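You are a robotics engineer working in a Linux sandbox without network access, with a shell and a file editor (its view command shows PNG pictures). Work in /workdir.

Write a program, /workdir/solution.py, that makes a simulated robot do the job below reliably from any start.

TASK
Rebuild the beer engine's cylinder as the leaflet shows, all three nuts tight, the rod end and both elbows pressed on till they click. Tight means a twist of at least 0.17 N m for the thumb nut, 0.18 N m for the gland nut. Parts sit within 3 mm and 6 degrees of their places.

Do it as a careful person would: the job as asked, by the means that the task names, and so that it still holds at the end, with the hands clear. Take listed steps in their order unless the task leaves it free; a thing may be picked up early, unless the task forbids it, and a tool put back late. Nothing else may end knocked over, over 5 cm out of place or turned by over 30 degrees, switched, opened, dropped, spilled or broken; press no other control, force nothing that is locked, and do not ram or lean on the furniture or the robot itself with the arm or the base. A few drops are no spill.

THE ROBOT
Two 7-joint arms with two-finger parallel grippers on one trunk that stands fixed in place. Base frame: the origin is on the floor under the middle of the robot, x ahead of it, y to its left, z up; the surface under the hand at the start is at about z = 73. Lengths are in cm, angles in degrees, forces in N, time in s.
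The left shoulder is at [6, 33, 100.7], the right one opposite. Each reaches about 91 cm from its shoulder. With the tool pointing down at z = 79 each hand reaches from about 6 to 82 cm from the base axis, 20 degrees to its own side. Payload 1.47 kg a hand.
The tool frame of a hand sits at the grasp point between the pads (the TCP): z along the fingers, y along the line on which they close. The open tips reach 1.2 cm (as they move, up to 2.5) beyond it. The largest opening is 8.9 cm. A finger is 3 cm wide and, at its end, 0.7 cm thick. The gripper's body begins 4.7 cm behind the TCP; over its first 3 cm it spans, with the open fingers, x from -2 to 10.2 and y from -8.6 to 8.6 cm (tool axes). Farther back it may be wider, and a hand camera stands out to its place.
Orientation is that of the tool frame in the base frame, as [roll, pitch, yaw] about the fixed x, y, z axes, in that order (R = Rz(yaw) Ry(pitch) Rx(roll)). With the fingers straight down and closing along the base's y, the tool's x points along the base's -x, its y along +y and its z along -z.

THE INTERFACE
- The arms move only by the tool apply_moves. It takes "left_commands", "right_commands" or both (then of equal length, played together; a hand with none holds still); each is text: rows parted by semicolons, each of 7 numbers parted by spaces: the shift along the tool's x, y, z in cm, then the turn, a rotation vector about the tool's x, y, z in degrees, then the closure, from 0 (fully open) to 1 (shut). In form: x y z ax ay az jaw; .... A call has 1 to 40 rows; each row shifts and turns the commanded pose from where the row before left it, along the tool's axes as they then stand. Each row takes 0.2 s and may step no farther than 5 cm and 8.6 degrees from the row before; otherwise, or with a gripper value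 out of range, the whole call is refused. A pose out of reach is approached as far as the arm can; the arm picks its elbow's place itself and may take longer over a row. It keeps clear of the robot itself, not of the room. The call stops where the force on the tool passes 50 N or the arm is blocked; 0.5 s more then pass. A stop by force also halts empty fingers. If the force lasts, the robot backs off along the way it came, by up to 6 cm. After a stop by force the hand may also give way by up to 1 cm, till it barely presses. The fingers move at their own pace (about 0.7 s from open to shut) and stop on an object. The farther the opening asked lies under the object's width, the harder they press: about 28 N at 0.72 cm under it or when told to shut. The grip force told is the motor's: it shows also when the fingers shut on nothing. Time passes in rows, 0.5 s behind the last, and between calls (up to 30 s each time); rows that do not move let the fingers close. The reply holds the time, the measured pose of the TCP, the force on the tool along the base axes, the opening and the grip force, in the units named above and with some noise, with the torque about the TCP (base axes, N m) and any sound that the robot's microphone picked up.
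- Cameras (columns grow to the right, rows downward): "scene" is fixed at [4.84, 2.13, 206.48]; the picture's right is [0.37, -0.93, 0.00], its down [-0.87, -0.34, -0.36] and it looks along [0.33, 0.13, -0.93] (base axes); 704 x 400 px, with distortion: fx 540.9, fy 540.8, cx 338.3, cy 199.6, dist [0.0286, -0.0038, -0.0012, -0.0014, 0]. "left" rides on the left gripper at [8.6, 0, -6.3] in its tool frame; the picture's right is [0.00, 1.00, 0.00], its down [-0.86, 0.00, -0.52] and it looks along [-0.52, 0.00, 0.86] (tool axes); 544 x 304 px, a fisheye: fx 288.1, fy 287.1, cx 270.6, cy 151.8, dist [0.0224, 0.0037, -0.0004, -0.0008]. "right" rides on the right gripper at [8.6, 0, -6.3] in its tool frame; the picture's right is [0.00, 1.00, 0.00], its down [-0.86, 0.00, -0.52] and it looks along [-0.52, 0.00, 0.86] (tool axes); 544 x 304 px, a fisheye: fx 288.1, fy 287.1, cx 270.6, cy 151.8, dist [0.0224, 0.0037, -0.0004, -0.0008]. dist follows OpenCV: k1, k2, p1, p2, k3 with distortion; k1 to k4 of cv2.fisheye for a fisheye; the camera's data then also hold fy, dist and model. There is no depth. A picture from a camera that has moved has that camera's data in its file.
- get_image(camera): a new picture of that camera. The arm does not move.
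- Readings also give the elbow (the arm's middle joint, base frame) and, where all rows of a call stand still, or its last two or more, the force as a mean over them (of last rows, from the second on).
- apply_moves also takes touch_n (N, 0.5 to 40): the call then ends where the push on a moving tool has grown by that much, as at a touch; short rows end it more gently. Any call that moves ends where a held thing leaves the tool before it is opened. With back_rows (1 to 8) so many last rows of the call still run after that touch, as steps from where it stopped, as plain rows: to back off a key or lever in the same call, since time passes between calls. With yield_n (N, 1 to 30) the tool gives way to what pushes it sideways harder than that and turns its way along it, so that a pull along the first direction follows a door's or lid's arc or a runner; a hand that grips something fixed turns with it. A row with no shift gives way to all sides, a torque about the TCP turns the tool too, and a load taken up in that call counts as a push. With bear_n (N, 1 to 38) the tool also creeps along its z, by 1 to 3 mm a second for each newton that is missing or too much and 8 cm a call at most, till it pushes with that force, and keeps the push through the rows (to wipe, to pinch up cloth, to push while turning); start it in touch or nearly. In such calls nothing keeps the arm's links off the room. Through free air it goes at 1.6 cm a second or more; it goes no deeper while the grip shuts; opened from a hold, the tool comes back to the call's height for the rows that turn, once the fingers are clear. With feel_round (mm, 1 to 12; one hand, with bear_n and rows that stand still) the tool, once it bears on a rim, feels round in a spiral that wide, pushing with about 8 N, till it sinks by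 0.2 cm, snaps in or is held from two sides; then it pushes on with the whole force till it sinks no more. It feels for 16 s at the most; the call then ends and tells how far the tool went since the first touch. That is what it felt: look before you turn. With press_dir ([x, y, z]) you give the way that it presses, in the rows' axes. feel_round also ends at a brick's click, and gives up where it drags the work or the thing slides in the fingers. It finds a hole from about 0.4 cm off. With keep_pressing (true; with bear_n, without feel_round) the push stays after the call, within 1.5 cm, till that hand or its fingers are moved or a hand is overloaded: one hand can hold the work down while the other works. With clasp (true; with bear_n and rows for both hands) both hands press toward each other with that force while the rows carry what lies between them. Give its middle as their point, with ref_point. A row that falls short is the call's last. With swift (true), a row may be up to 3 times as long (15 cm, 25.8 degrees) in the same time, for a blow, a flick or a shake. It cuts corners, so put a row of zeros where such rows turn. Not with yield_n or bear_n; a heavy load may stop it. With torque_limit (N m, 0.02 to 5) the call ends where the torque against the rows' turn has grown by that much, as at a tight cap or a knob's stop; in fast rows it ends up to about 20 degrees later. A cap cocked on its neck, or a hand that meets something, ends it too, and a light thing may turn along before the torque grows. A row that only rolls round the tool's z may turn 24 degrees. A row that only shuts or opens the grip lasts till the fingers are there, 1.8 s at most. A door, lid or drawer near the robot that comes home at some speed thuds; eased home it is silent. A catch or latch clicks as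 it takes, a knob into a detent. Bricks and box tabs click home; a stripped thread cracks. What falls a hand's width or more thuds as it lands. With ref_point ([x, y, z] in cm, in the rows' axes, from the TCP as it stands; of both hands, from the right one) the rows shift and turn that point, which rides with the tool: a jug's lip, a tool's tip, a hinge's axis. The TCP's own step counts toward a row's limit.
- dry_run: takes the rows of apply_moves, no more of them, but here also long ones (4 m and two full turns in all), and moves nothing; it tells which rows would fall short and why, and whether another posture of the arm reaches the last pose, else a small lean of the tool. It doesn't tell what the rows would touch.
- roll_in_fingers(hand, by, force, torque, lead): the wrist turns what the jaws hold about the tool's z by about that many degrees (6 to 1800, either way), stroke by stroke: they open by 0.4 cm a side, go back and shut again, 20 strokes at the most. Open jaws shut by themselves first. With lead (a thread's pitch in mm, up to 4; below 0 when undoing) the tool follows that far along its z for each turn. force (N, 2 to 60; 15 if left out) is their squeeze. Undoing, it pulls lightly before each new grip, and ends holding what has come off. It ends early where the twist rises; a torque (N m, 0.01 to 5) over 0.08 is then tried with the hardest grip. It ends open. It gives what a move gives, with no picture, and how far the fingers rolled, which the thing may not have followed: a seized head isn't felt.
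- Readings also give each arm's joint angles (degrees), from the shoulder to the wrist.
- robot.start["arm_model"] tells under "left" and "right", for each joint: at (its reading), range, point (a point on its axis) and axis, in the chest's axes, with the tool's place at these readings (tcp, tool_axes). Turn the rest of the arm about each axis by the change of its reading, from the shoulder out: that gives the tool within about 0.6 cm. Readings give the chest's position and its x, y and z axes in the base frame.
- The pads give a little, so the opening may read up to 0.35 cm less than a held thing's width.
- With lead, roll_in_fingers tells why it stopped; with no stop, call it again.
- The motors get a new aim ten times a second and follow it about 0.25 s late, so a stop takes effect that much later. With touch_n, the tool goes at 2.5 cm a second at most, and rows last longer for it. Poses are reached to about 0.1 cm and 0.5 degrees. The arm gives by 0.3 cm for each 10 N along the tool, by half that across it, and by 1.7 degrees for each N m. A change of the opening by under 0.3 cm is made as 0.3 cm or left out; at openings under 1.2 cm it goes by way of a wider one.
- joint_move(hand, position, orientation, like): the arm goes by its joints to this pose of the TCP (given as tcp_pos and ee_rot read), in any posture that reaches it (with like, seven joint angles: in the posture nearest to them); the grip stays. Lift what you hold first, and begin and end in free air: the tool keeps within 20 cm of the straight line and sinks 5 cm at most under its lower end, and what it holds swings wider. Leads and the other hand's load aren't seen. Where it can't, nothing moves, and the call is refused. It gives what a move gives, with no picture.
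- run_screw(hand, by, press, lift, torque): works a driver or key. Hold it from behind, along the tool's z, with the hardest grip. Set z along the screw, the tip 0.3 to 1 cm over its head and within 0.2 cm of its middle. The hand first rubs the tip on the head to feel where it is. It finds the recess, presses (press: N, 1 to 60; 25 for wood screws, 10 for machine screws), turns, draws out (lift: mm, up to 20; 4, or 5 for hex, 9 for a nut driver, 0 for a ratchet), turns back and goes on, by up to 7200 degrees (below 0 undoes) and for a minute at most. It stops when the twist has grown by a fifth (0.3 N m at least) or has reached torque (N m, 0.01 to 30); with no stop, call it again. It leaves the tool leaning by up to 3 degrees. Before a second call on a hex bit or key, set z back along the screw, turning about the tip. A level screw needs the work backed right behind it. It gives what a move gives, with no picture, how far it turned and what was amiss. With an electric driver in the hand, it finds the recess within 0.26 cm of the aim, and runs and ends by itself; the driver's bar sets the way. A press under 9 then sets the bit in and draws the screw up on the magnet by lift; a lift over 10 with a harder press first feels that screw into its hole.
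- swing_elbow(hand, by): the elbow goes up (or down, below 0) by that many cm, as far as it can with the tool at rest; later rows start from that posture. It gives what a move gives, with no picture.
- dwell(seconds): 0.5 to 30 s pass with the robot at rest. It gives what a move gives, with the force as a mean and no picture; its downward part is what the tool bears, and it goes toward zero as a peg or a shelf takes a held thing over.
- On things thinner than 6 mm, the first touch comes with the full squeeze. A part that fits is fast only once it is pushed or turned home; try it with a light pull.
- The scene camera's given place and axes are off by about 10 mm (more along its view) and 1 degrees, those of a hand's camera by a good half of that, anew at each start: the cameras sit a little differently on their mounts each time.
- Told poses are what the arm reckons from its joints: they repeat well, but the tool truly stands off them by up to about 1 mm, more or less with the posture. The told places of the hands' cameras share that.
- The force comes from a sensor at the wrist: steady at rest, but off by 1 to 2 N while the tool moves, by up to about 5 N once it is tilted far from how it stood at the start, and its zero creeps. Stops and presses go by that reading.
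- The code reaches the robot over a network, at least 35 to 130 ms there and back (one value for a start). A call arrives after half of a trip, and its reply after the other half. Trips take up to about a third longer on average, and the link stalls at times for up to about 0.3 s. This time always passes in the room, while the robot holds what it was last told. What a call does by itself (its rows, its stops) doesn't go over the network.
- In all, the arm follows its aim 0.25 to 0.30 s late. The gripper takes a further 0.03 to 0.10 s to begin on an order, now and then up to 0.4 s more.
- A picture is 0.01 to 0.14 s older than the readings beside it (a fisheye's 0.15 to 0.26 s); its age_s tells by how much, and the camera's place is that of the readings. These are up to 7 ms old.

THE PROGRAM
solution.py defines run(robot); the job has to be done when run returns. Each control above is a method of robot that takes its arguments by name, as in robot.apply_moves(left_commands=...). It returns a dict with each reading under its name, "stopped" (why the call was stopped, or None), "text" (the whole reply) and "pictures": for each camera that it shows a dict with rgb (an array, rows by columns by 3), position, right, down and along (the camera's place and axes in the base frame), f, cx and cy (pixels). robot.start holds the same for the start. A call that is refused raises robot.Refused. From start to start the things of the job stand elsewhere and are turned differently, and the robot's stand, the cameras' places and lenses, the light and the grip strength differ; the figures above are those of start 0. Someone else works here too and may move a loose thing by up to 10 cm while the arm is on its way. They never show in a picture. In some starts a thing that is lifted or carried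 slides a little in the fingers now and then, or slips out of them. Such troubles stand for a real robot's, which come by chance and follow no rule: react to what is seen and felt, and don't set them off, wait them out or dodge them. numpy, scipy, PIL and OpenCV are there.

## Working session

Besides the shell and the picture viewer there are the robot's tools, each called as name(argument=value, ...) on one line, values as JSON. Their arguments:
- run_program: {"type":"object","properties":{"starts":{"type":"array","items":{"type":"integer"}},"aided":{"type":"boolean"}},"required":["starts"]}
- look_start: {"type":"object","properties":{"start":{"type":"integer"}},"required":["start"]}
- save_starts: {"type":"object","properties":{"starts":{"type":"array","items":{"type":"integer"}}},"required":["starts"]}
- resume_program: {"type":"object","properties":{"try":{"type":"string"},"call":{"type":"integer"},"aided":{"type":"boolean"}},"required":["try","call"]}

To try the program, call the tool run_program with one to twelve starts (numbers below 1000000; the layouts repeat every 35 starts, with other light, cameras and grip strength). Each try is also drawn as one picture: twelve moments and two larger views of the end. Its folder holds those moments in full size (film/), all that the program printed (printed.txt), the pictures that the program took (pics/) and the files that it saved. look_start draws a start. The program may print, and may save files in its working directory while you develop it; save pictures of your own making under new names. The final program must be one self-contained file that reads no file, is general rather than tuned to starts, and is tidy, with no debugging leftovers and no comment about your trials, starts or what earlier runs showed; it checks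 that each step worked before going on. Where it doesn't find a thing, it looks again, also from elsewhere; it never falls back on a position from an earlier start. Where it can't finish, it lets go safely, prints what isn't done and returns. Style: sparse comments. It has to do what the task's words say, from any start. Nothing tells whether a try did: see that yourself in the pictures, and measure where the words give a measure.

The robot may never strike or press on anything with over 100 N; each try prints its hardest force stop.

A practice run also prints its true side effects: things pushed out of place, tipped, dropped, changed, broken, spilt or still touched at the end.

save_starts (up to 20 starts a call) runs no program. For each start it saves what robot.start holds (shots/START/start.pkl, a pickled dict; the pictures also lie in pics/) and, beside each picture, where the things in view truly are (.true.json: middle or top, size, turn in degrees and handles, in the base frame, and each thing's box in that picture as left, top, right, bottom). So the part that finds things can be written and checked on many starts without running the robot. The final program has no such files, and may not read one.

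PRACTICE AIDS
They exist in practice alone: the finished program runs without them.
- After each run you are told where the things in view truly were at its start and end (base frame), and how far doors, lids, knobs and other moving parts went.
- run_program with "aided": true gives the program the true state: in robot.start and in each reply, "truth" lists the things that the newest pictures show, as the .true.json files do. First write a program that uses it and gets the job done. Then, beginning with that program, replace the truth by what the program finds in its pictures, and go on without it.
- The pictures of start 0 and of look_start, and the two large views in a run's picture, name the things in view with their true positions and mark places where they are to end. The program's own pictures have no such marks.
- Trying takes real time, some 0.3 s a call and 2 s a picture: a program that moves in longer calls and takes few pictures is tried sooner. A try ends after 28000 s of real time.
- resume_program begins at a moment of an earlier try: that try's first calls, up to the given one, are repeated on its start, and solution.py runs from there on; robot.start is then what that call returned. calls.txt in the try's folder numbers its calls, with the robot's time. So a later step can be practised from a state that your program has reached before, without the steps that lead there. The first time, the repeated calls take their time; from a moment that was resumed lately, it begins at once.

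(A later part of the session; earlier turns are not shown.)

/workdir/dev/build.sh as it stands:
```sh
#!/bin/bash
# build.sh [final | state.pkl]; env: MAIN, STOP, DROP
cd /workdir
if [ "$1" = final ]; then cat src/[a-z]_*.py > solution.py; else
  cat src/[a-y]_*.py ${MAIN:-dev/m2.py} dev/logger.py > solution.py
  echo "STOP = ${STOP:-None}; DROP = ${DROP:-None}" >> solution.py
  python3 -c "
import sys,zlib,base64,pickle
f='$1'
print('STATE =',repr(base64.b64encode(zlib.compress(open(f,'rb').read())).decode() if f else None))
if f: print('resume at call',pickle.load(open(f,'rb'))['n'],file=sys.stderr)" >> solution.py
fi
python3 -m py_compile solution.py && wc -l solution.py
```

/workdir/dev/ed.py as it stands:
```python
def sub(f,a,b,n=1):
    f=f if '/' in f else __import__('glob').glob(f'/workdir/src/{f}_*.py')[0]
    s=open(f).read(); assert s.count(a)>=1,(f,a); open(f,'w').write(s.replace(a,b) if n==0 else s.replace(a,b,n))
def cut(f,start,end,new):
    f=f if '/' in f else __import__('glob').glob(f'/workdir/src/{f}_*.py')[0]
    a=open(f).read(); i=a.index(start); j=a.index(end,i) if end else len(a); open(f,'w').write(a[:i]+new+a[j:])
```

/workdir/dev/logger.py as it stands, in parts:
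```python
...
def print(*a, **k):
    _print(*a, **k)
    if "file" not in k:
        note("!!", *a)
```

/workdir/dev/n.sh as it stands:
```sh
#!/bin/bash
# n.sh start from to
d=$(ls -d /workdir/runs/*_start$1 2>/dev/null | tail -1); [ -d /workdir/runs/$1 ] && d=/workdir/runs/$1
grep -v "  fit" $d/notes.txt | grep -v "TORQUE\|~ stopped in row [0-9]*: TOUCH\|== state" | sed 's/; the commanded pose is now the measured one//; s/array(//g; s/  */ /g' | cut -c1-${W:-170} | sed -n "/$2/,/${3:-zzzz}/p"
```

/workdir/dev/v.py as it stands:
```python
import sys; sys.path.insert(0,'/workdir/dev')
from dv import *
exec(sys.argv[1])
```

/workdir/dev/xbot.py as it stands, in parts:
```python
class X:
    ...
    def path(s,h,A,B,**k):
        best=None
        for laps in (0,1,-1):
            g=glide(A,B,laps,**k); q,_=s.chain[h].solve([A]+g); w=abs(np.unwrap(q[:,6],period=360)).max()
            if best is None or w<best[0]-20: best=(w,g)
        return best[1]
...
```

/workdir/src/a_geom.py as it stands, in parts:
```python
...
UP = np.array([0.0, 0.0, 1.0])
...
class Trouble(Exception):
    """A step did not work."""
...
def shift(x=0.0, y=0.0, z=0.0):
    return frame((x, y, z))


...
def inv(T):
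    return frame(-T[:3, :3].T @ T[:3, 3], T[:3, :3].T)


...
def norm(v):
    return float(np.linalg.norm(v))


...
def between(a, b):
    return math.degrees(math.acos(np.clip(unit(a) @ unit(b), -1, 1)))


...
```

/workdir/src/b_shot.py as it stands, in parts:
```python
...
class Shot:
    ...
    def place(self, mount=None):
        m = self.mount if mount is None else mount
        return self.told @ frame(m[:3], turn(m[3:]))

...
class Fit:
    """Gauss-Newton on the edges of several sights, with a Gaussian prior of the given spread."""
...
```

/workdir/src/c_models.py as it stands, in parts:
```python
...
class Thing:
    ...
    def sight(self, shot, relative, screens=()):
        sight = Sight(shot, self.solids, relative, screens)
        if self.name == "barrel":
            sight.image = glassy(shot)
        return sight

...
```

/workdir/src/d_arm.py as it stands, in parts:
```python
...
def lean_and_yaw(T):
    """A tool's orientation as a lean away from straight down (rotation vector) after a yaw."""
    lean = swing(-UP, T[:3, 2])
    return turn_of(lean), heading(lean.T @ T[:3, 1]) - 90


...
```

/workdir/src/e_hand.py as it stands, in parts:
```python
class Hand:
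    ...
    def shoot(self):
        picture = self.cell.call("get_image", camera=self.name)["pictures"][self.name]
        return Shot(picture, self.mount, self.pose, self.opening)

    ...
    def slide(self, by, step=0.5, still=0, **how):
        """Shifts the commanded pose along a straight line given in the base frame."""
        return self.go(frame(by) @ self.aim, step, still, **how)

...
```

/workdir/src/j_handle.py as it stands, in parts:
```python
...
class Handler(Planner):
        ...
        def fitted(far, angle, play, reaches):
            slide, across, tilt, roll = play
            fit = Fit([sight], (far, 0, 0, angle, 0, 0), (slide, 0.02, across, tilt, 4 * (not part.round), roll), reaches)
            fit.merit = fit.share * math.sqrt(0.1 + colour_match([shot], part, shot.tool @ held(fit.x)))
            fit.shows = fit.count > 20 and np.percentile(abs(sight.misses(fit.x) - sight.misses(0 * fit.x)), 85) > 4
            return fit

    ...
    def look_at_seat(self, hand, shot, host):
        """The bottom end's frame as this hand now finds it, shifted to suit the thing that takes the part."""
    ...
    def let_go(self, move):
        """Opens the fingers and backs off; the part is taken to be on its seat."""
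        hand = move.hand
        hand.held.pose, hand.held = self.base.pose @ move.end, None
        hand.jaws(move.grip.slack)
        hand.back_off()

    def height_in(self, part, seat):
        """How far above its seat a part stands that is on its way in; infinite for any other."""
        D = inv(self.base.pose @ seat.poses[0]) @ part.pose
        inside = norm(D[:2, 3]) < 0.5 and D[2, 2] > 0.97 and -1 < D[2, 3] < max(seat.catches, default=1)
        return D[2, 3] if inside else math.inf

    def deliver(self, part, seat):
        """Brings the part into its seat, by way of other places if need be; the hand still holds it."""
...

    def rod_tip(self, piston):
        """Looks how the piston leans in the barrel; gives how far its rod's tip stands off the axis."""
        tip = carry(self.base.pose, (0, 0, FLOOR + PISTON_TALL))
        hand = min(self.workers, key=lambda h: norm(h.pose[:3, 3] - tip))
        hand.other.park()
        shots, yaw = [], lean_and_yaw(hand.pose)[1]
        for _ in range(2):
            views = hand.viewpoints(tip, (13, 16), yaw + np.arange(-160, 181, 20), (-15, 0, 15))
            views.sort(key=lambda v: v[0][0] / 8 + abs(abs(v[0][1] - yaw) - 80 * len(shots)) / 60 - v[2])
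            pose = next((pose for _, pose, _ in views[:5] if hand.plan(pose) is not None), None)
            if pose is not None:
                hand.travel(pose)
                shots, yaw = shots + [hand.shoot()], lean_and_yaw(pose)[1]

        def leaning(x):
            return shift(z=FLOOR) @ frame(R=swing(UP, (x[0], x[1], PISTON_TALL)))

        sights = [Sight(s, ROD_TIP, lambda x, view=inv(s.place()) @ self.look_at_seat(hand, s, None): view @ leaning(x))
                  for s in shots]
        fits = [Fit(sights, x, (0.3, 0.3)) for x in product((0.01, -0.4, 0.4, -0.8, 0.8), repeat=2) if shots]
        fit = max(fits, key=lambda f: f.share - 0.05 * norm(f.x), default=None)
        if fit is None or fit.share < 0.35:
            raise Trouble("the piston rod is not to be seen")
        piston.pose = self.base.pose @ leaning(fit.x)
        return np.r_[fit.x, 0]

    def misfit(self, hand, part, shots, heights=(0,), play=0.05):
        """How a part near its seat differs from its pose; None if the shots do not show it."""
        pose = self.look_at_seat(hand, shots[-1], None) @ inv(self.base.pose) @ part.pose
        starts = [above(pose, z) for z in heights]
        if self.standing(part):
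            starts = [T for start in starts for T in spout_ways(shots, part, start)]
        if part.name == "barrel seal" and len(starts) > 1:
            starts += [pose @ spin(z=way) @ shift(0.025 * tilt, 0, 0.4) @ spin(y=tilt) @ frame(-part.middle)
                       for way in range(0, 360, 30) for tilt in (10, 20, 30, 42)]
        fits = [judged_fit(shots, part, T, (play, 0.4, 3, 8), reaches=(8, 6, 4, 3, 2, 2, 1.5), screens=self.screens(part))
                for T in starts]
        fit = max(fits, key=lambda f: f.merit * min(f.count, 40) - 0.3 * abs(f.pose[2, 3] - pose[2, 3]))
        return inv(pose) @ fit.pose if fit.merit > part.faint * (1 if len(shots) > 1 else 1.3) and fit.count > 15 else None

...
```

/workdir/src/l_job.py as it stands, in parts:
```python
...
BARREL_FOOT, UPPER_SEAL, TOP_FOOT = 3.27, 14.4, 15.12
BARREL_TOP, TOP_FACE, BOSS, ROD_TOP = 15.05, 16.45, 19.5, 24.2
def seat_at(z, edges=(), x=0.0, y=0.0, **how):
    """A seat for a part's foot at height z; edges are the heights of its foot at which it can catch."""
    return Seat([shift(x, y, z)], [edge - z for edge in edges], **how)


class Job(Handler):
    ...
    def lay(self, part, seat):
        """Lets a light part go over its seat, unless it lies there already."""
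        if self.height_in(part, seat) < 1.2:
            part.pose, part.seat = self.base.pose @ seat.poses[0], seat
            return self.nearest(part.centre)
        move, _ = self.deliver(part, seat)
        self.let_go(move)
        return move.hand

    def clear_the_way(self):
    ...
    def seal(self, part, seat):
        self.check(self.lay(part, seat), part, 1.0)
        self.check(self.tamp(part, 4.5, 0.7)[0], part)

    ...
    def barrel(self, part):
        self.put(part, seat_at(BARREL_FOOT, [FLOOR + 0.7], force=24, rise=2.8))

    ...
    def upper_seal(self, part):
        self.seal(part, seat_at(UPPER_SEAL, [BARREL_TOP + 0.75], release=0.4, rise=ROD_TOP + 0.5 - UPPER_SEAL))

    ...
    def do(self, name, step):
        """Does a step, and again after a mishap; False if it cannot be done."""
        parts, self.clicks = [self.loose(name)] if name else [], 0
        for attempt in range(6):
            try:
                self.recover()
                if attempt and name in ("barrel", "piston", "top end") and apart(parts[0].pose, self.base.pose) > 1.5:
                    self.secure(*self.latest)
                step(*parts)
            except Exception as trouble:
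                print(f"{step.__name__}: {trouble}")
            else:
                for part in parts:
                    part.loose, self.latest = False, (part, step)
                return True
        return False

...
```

```bash
cd /workdir && python3 - <<'E'
import sys; sys.path.insert(0,'dev')
from ed import *
sub('j','''    def rod_tip(self, piston):
        """Looks how the piston leans in the barrel; gives how far its rod's tip stands off the axis."""
        tip =''','''    def look_at_rod(self):
        """Two pictures of the piston rod's tip and of the barrel under it, and the hand that took them."""
        tip =''')
sub('j','''                shots, yaw = shots + [hand.shoot()], lean_and_yaw(pose)[1]

''','''                shots, yaw = shots + [hand.shoot()], lean_and_yaw(pose)[1]
        if not shots:
            raise Trouble("no view of the piston rod")
        return hand, shots

    def rod_tip(self, piston):
        """Looks how the piston leans in the barrel; gives how far its rod's tip stands off the axis."""
        hand, shots = self.look_at_rod()

''')
sub('j','''        fits = [Fit(sights, x, (0.3, 0.3)) for x in product((0.01, -0.4, 0.4, -0.8, 0.8), repeat=2) if shots]
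        fit = max(fits, key=lambda f: f.share - 0.05 * norm(f.x), default=None)
        if fit is None or fit.share < 0.35:''','''        fits = [Fit(sights, x, (0.3, 0.3)) for x in product((0.01, -0.4, 0.4, -0.8, 0.8), repeat=2)]
        fit = max(fits, key=lambda f: f.share - 0.05 * norm(f.x))
        if fit.share < 0.35:''')
sub('j','''    def misfit(self''','''    def barrel_offset(self, barrel):
        """Looks how far the barrel stands off the axis."""
        hand, shots = self.look_at_rod()
        views = [inv(s.place()) @ self.look_at_seat(hand, s, None) for s in shots]
        nominal = inv(self.base.pose) @ barrel.pose
        sights = [barrel.sight(s, lambda x, view=view: view @ shift(*x) @ nominal) for s, view in zip(shots, views)]
        fits = [Fit(sights, x, (0.15, 0.15), (3, 2, 2, 1.5), (0, 0)) for x in product((0, -0.15, 0.15), repeat=2)]
        fit = max(fits, key=lambda f: f.share - 0.1 * norm(f.x))
        return np.clip(fit.x, -0.2, 0.2) * (fit.share > 0.35)

    def misfit(self''')
sub('l','''        self.seal(part, seat_at(UPPER_SEAL, [BARREL_TOP + 0.75], release=0.4, rise=ROD_TOP + 0.5 - UPPER_SEAL))''',
'''        x, y = self.barrel_offset(self.fitted("barrel"))
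        self.seal(part, seat_at(UPPER_SEAL, [BARREL_TOP + 0.75], x, y, release=0.55, rise=ROD_TOP + 0.5 - UPPER_SEAL))''')
sub('l','''        move, _ = self.deliver(part, seat)
        self.let_go(move)
        return move.hand''','''        move, _ = self.deliver(part, seat)
        move.hand.slide(0.12 * UP)
        self.let_go(move)
        return move.hand''')
E
sed -n '/def slide/,+12p;/def relax/,+14p' src/e_hand.py; STOP=8 bash dev/build.sh runs/035_start1043/state_07.pkl; grep -n "RESUME\|resume" dev/logger.py | head
```

```text
    def slide(self, by, step=0.5, still=0, **how):
        """Shifts the commanded pose along a straight line given in the base frame."""
        return self.go(frame(by) @ self.aim, step, still, **how)

    def jaws(self, opening):
        self.asked = float(np.clip(opening, 0, WIDEST))
        return self.play([self.row()])

    def off(self, goal):
        D = inv(self.pose) @ goal
        return norm(D[:3, 3]), norm(turn_of(D[:3, :3]))

    def settle(self, goal, within=0.06):
    def relax(self):
        """Takes back the strain of a push."""
        for _ in range(8):
            if norm(self.push) < 3:
                break
            by = self.push * (0.012, 0.012, 0.022)
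            if by[2] > 0:
                by[2] = np.clip(0.8 * (self.pose[2, 3] - self.aim[2, 3]), by[2], 3 * by[2])
            self.slide(by, 1.0, still=2, bound=True)

    def back_off(self, by=HOVER):
        """Draws the empty fingers back; where they catch, they open wider."""
        goal = self.aim @ shift(z=-by)
        for _ in range(3):
            if not self.go(goal, 0.5, still=2, touch_n=6)["stopped"]:
3116 solution.pyresume at call 230
```

```bash
cd /workdir && cat dev/build.sh; cat src/z_run.py; ls dev/m*.py; cat dev/m4.py | head -20; tail -32 dev/logger.py
```

```text
#!/bin/bash
# build.sh [final | state.pkl]; env: MAIN, STOP, DROP
cd /workdir
if [ "$1" = final ]; then cat src/[a-z]_*.py > solution.py; else
  cat src/[a-y]_*.py ${MAIN:-dev/m2.py} dev/logger.py > solution.py
  echo "STOP = ${STOP:-None}; DROP = ${DROP:-None}" >> solution.py
  python3 -c "
import sys,zlib,base64,pickle
f='$1'
print('STATE =',repr(base64.b64encode(zlib.compress(open(f,'rb').read())).decode() if f else None))
if f: print('resume at call',pickle.load(open(f,'rb'))['n'],file=sys.stderr)" >> solution.py
fi
python3 -m py_compile solution.py && wc -l solution.py


def run(robot):
    job = Job(robot)
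    steps = job.steps()
    while steps and job.do(*steps[0]):
        steps.pop(0)
    job.withdraw()
    print("Not done: " + ", ".join(step.__name__ for _, step in steps) if steps else "The cylinder is rebuilt.")
dev/m1.py
dev/m2.py
dev/m3.py
dev/m4.py
dev/m_survey.py
dev/meas1.py
dev/meas2.py
dev/meas3.py
dev/meas4.py
dev/meas5.py
dev/mkhold.py
dev/mkset.py
dev/mont.py


def run(robot):
    cell = Job(robot)
    old = Hand.travel
    count = [0]

    def travel(self, goal, skip=()):
        old(self, goal, skip)
        q = self.reading("joint angles")
        if abs(q[2]) > 25:
            t, T = cell.reply["time"], self.pose
            count[0] += 1
            r = cell.call("swing_elbow", hand=self.name, by=20)
            note("swing", q, self.reading("joint angles"), "%.1f s" % (cell.reply["time"] - t), self.off(T))
            q = self.reading("joint angles")
            if abs(q[2]) > 25 and T[2, 3] > BENCH + 29:
                like = self.chain.solve([T])[0][0]
                t = cell.reply["time"]
                r = cell.call("joint_move", hand=self.name, position=list(self.reading("tcp_pos")), orientation=list(self.reading("ee_rot")), like=[float(v) for v in like])
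    return r


Handler.press = _traced
_follow = Hand.follow


def _tfollow(self, poses, *a, **k):
    import sys
    if DROP and self.held and sys._getframe(1).f_code.co_name == "travel" and DEV["rng"].random() < DROP.get(self.held.name, DROP.get("", 0)) and DEV.setdefault("dropped", {}).setdefault(id(self.held), 0) < 1:
        DEV["dropped"][id(self.held)] += 1
        n = DEV["rng"].integers(1, max(2, int(len(poses) * 0.75)))
        note("DROP", self.held.name, "at %.1f" % (poses[n - 1][2, 3] - 73))
        rows = self.rows(poses[:n + 1], self.aim)
        rows[-1][6] = self.row(opening=self.opening + 1.5)[6]
        self.play(rows + [self.row(opening=self.opening + 1.5)] * 2)
        return self.jaws(self.asked)
    r = _follow(self, poses, *a, **k)
    if k.get("torque_limit") == 0.4:
        note("turned", self.reading("moment"), self.push)
    return r


Hand.follow = _tfollow
_wrap(Cell, "seek", lambda self, r, parts: parts and note("sought", [(p.name, carry(inv(self.base.pose), p.centre).round(1), round(p.tilt), rel(self, p.name, p.centre)) for p in parts], "merit %.2f n %d" % DEV["judged"]))
_print = print


def print(*a, **k):
    _print(*a, **k)
    if "file" not in k:
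        note("!!", *a)
```

```bash
cd /workdir && cat dev/m2.py; python3 - <<'E'
s=open('/workdir/dev/m2.py').read()
print('cell.withdraw' in s or 'job.withdraw' in s)
E
```

```text
def run(robot):
    cell = Job(robot)
    cell.done = 0
    if STATE:
        load_state(cell, STATE)
    for name, step in cell.steps()[cell.done:STOP]:
        note("#", step.__name__)
        if not cell.do(name, step):
            print("NOT DONE", step.__name__)
            break
        cell.done += 1
        save_state(cell, "%02d" % cell.done)
    else:
        print("all done")
    cell.withdraw()
True
```

```bash
cd /workdir && sed 's/^        load_state(cell, STATE)/        load_state(cell, STATE)\n        p = cell.loose("barrel seal"); p.seat = seat_at(UPPER_SEAL, [BARREL_TOP + 0.75], release=0.55, rise=ROD_TOP + 0.5 - UPPER_SEAL); p.pose = cell.base.pose @ p.seat.poses[0]; p.lost = True/' dev/m2.py > dev/m5.py && MAIN=dev/m5.py STOP=9 bash dev/build.sh runs/035_start1043/state_07.pkl; sed -n '/^def load_state/,+14p' dev/logger.py
```

```text
3117 solution.py
def load_state(cell, blob):
    import pickle, base64, zlib
    state = pickle.loads(zlib.decompress(base64.b64decode(blob)))
    DEV["base"] = state["n"]
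    for h, d in zip(cell.hands, state["hands"]):
        h.__dict__.update(d)
        if "aim" not in d: h.aim = h.pose
    for t, d in zip(cell.things, state["things"]):
        t.__dict__.update(d)
    cell.workers = [h for h in cell.hands if h.name in state["workers"]]
    cell.floor = state["floor"]
    cell.plan = Plan(state["origin"], (-36, 34), (-42, 58), 0.2)
    cell.top = np.unpackbits(state["top"])[:cell.plan.P[..., 0].size].reshape(cell.plan.P.shape[:2])
    cell.__dict__.update(state["extra"])
resume at call 230
```

resume_program(try="035_start1043", call=276, aided=true)

```text
start 1043: the program ran to its end; ended at 947 s after 216 calls; force stops 0; side effects: none; picture: runs/037_start1043/film.png
truly, at the start (base frame, cm): inlet valve middle [41.0, -10.8, 74.4], turned 13.0 degrees; barrel seal middle [44.9, 29.6, 73.3], turned -80.0 degrees; barrel seal middle [54.4, 29.6, 73.3], turned 76.0 degrees; cylinder barrel middle [48.4, 49.2, 78.9], turned 104.0 degrees; piston middle [71.0, 17.0, 83.5], turned -65.0 degrees; piston flap middle [66.8, 24.4, 73.4], turned -164.0 degrees; top end middle [60.4, -12.3, 75.2], turned -144.0 degrees; rod seal middle [46.6, 9.9, 73.5], turned 67.0 degrees; thumb nut middle [52.7, 19.9, 73.9], turned -99.0 degrees; thumb nut middle [46.5, -3.5, 73.9], turned 84.0 degrees; gland nut middle [36.5, 17.2, 74.0], turned -22.0 degrees; rod end middle [44.1, -16.5, 73.9], turned -154.0 degrees; inlet elbow middle [38.0, 24.2, 73.7], turned 37.0 degrees; outlet elbow middle [50.7, 1.3, 73.7], turned -67.0 degrees
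truly, at the end (base frame, cm): barrel seal middle [60.7, 7.1, 76.6], turned -16.0 degrees; cylinder barrel middle [60.7, 7.0, 82.2], turned 4.0 degrees; piston middle [60.7, 7.0, 86.7], turned -98.0 degrees; piston flap middle [60.6, 7.1, 79.4], turned -162.0 degrees; top end middle [59.3, 7.1, 90.3], turned -90.0 degrees; rod seal middle [46.6, 9.9, 73.5], turned 67.0 degrees; thumb nut middle [52.7, 19.9, 73.9], turned -99.0 degrees; thumb nut middle [46.5, -3.5, 73.9], turned 84.0 degrees; gland nut middle [36.5, 17.2, 74.0], turned -22.0 degrees; rod end middle [44.1, -16.5, 73.9], turned -154.0 degrees; inlet elbow middle [38.0, 24.2, 73.7], turned 37.0 degrees; outlet elbow middle [50.7, 1.3, 73.7], turned -67.0 degrees; blue stopper middle [51.3, -63.5, 76.4], turned 90.0 degrees
upper_seal: the barrel seal does not come free
upper_seal: the barrel seal does not come free
upper_seal: the barrel seal does not sit right
upper_seal: no grip for the barrel seal
all done
real 518 cpu 82
```

```bash
cd /workdir && W=150 dev/n.sh 1043 "# upper_seal" "# top_end" | head -70
```

```text
[230] # upper_seal
[231] ~ left hand out of reach, approached as far as the arm can: row 2 (row 2: the arm is stretched; short by 1.1 cm and 0.0 degrees)
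[235] seated barrel seal (1.0,-0.3,12.1-17.2 y-95 t40) saw ([ 0.88, -0.3 , 0.1 ]), 'tilt 36 yaw -24.1') merit 0.51 n 433
[239] aside barrel seal None (1.0,-0.3,12.1-17.2 y-95 t40)
[239] move barrel seal left p71 w5.9 s1.9 via [-3.8 26.1 1.7]
[247] close True 5.89 24.4 err [ 0.1 -0.14 -0.03] tilt 43/40
[250] ~ stopped in row 15: the held thing left the tool
[250] trouble the barrel seal does not come free
[250] !! upper_seal: the barrel seal does not come free
[258] seated barrel seal (-0.2,-1.1,12.2-16.9 y-90 t44) saw ([-0.11, -0.96, -0.05]), 'tilt 44 yaw -91.6') merit 0.74 n 474
[262] aside barrel seal ('left', 'lean 35 w5.9 g6.4 c1.6 s4.6') (-0.2,-1.1,12.2-16.9 y-90 t44)
[262] move barrel seal left p11 w5.9 s4.6 via [-20. -16. 0.]
[270] close True 5.84 23.2 err [-0.03 -0.02 -0.01] tilt 44/44
[273] ~ stopped in row 15: the held thing left the tool
[273] trouble the barrel seal does not come free
[273] !! upper_seal: the barrel seal does not come free
[280] seated barrel seal (0.0,0.3,14.1-16.0 y-101 t10) saw ([0.1 , 0.22, 0.3 ]), 'tilt 10 yaw 29.0') merit 0.81 n 463
[285] seated barrel seal (0.0,0.3,14.1-16.0 y-101 t10) saw ([0.05, 0.02, 0.45]), 'tilt 1 yaw 0.0') merit 0.60 n 207
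[305] press False 0.42:6 0.40:12 0.39:17 0.37:22 0.36:26 0.35:29 0.34:32 0.34:35 0.34:37 0.34:39 0.34:40 0.44:8 0.55:3 0.57:3 
[306] ~ stopped in row 1: the held thing left the tool
[311] seated barrel seal (-0.1,0.5,13.9-16.2 y-101 t14) saw None merit 0.21 n 226
[315] seated barrel seal (-0.1,0.5,13.9-16.2 y-101 t14) saw ([0. , 0.4 , 0.32]), 'tilt 15 yaw 90.6') merit 0.81 n 495
[315] trouble the barrel seal does not sit right
[315] !! upper_seal: the barrel seal does not sit right
[321] move barrel seal left p58 w0.6 s1.0 
[331] close False 1.73 0.1 
[331] move barrel seal left p58 w0.6 s0.4 
[339] close False 1.73 0.1 
[339] trouble no grip for the barrel seal
[339] !! upper_seal: no grip for the barrel seal
[343] seated barrel seal (0.0,0.7,13.6-16.3 y-94 t19) saw ([0.07, 0.62, 0.26]), 'tilt 19 yaw 90.7') merit 0.87 n 416
[347] aside barrel seal ('left', 'lean 49 w0.6 g1.8 c0.7 s4.8') (0.0,0.7,13.6-16.3 y-94 t19)
[347] move barrel seal left p30 w0.6 s4.8 via [-4. 26. 0.]
[357] close False 1.73 0.0 
[357] aside barrel seal ('left', 'lean 47 w0.6 g1.8 c0.7 s4.7') (0.1,0.7,13.6-16.3 y-102 t19)
[357] move barrel seal left p30 w0.6 s4.7 via [-4. 26. 0.]
[367] close False 1.79 0.1 
[367] move barrel seal left p50 w0.6 s0.3 
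[377] close True 0.48 26.4 err [0.04 0.25 0.05] tilt 19/18
[382] hold err [-0.08 0.04 -0.09] tilt 1/1
[387] lower 0.62 [-0.32 0.32 2.76] err [-0.06 -0. -0.04] tilt 3/0
[391] seated barrel seal (0.0,0.2,14.4-15.1 y-43 t0) saw ([-0.03, -0.11, -0.07]), 'tilt 1 yaw -0.0') merit 0.76 n 196
[407] press True 0.00:3 0.00:6 -0.01:10 0.02:13 0.02:17 -0.01:4 0.01:2 
[412] seated barrel seal (0.0,0.2,14.4-15.1 y-43 t0) saw ([-0.02, -0.02, 0.08]), 'tilt 1 yaw 0.0') merit 0.73 n 243
[412] # top_end
```

```bash
cd /workdir && python3 dev/v.py "calls(1043,247,251,'left'); calls(1043,270,274,'left');truths(1043,'barrel seal',246,275); truths(1043,'piston',246,275)" | cut -c1-150 | sed 's/, (\[60.7, 7.1, 76.[0-9]*\], -1[0-9].0, 0)//'; sed -n '250,251p;273p' runs/037_start1043/calls.txt | cut -c1-100; grep -n "" runs/037_start1043/calls.txt | sed -n '292,298p' | cut -c1-160
```

```text
247 apply 1  [61.7   8.27 88.9 ] [-143.6   36.9  144.3] op 5.89 24.4 F [-1.3, 0.1, 0.1] M [-0.05, -0.11, 0.16] 
248 apply 8  [61.77  8.27 91.87] [-143.6   36.9  144.3] op 5.84 24.2 F [-1.5, 0.2, -0.1] M [-0.04, -0.1, 0.16] 
249 apply 3  [61.76  8.27 91.84] [-143.6   36.9  144.3] op 5.84 24.4 F [-1.5, 0.2, -0.4] M [-0.06, -0.11, 0.16] 
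250 apply 23 {'touch_n': 25} [61.72  8.31 98.77] [-143.6   36.9  144.4] op 5.13 3.0 F [-1.4, 0.2, -0.2] M [-0.03, -0.1, 0.16] STOP
251 apply 3  [61.73  8.31 98.76] [-143.6   36.9  144.3] op 5.57 16.4 F [-1.3, 0.1, -0.2] M [-0.04, -0.09, 0.14] 
270 apply 1  [60.47  4.53 89.24] [-156.3   26.8  -58.8] op 5.84 23.2 F [0.2, -1.2, 0.8] M [0.06, -0.01, 0.01] 
271 apply 8  [60.52  4.56 92.16] [-156.3   26.9  -58.8] op 5.84 22.8 F [-0.5, -0.8, 0.2] M [0.07, -0.03, -0.02] 
272 apply 3  [60.52  4.56 92.16] [-156.3   26.9  -58.8] op 5.84 22.7 F [-0.5, -0.6, 0.2] M [0.06, -0.03, -0.02] 
273 apply 23 {'touch_n': 25} [60.48  4.51 99.6 ] [-156.3   26.8  -58.8] op 4.97 0.1 F [-0.4, -0.7, 0.3] M [0.08, -0.03, 0.0] STOP
274 apply 3  [60.49  4.52 99.57] [-156.3   26.9  -58.8] op 4.97 0.0 F [-0.3, -1.0, 0.4] M [0.09, -0.01, 0.0] 
246 apply_moves [([61.8, 6.7, 87.6], -95.0, 40)]
247 apply_moves [([61.9, 6.6, 87.6], -96.0, 43)]
248 apply_moves [([61.9, 6.6, 90.6], -96.0, 43)]
249 apply_moves [([61.9, 6.6, 90.5], -96.0, 43)]
250 apply_moves [([61.4, 6.4, 96.5], -96.0, 37)]
252 apply_moves [([60.6, 5.9, 87.6], -90.0, 44)]
270 apply_moves [([60.6, 5.9, 87.6], -91.0, 44)]
271 apply_moves [([60.6, 5.9, 90.5], -91.0, 44)]
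273 apply_moves [([60.8, 7.3, 88.1], -102.0, 9)]
274 apply_moves [([60.8, 7.3, 88.1], -101.0, 10)]
246 apply_moves [([60.6, 7.0, 86.7], -79.0, 0)]
247 apply_moves [([60.8, 7.0, 86.7], -79.0, 1)]
250 apply_moves [([60.7, 7.0, 86.7], -79.0, 0)]
252 apply_moves [([60.6, 7.0, 86.7], -79.0, 0)]
250 457.1 s apply_moves
251 464.9 s apply_moves
273 501.7 s apply_moves
292:292 558.7 s apply_moves
293:293 559.7 s apply_moves
294:294 561.9 s apply_moves
295:295 563.2 s apply_moves
296:296 566.5 s apply_moves
297:297 567.7 s apply_moves
298:298 568.7 s apply_moves
```

```bash
cd /workdir && python3 - <<'E'
import sys; sys.path.insert(0,'dev')
from ed import *
sub('j','''        inside = norm(D[:2, 3]) < 0.5 and D[2, 2] > 0.97 and -1 < D[2, 3] < max(seat.catches, default=1)''',
'''        level = between(D[:3, 2], UP) < (7 if part.name == "barrel seal" else 14)
        inside = level and norm(D[:2, 3]) < 0.5 and -1 < D[2, 3] < max(seat.catches, default=1)''')
sub('l','for attempt in range(6):','for attempt in range(9):')
E
cp -r src dev/keep/v36; bash dev/build.sh; grep -n "3800" dev/logger.py | cut -c1-120
```

```text
3117 solution.py
14:            if r.get("time", 0) - self.start["time"] > 3800:
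```

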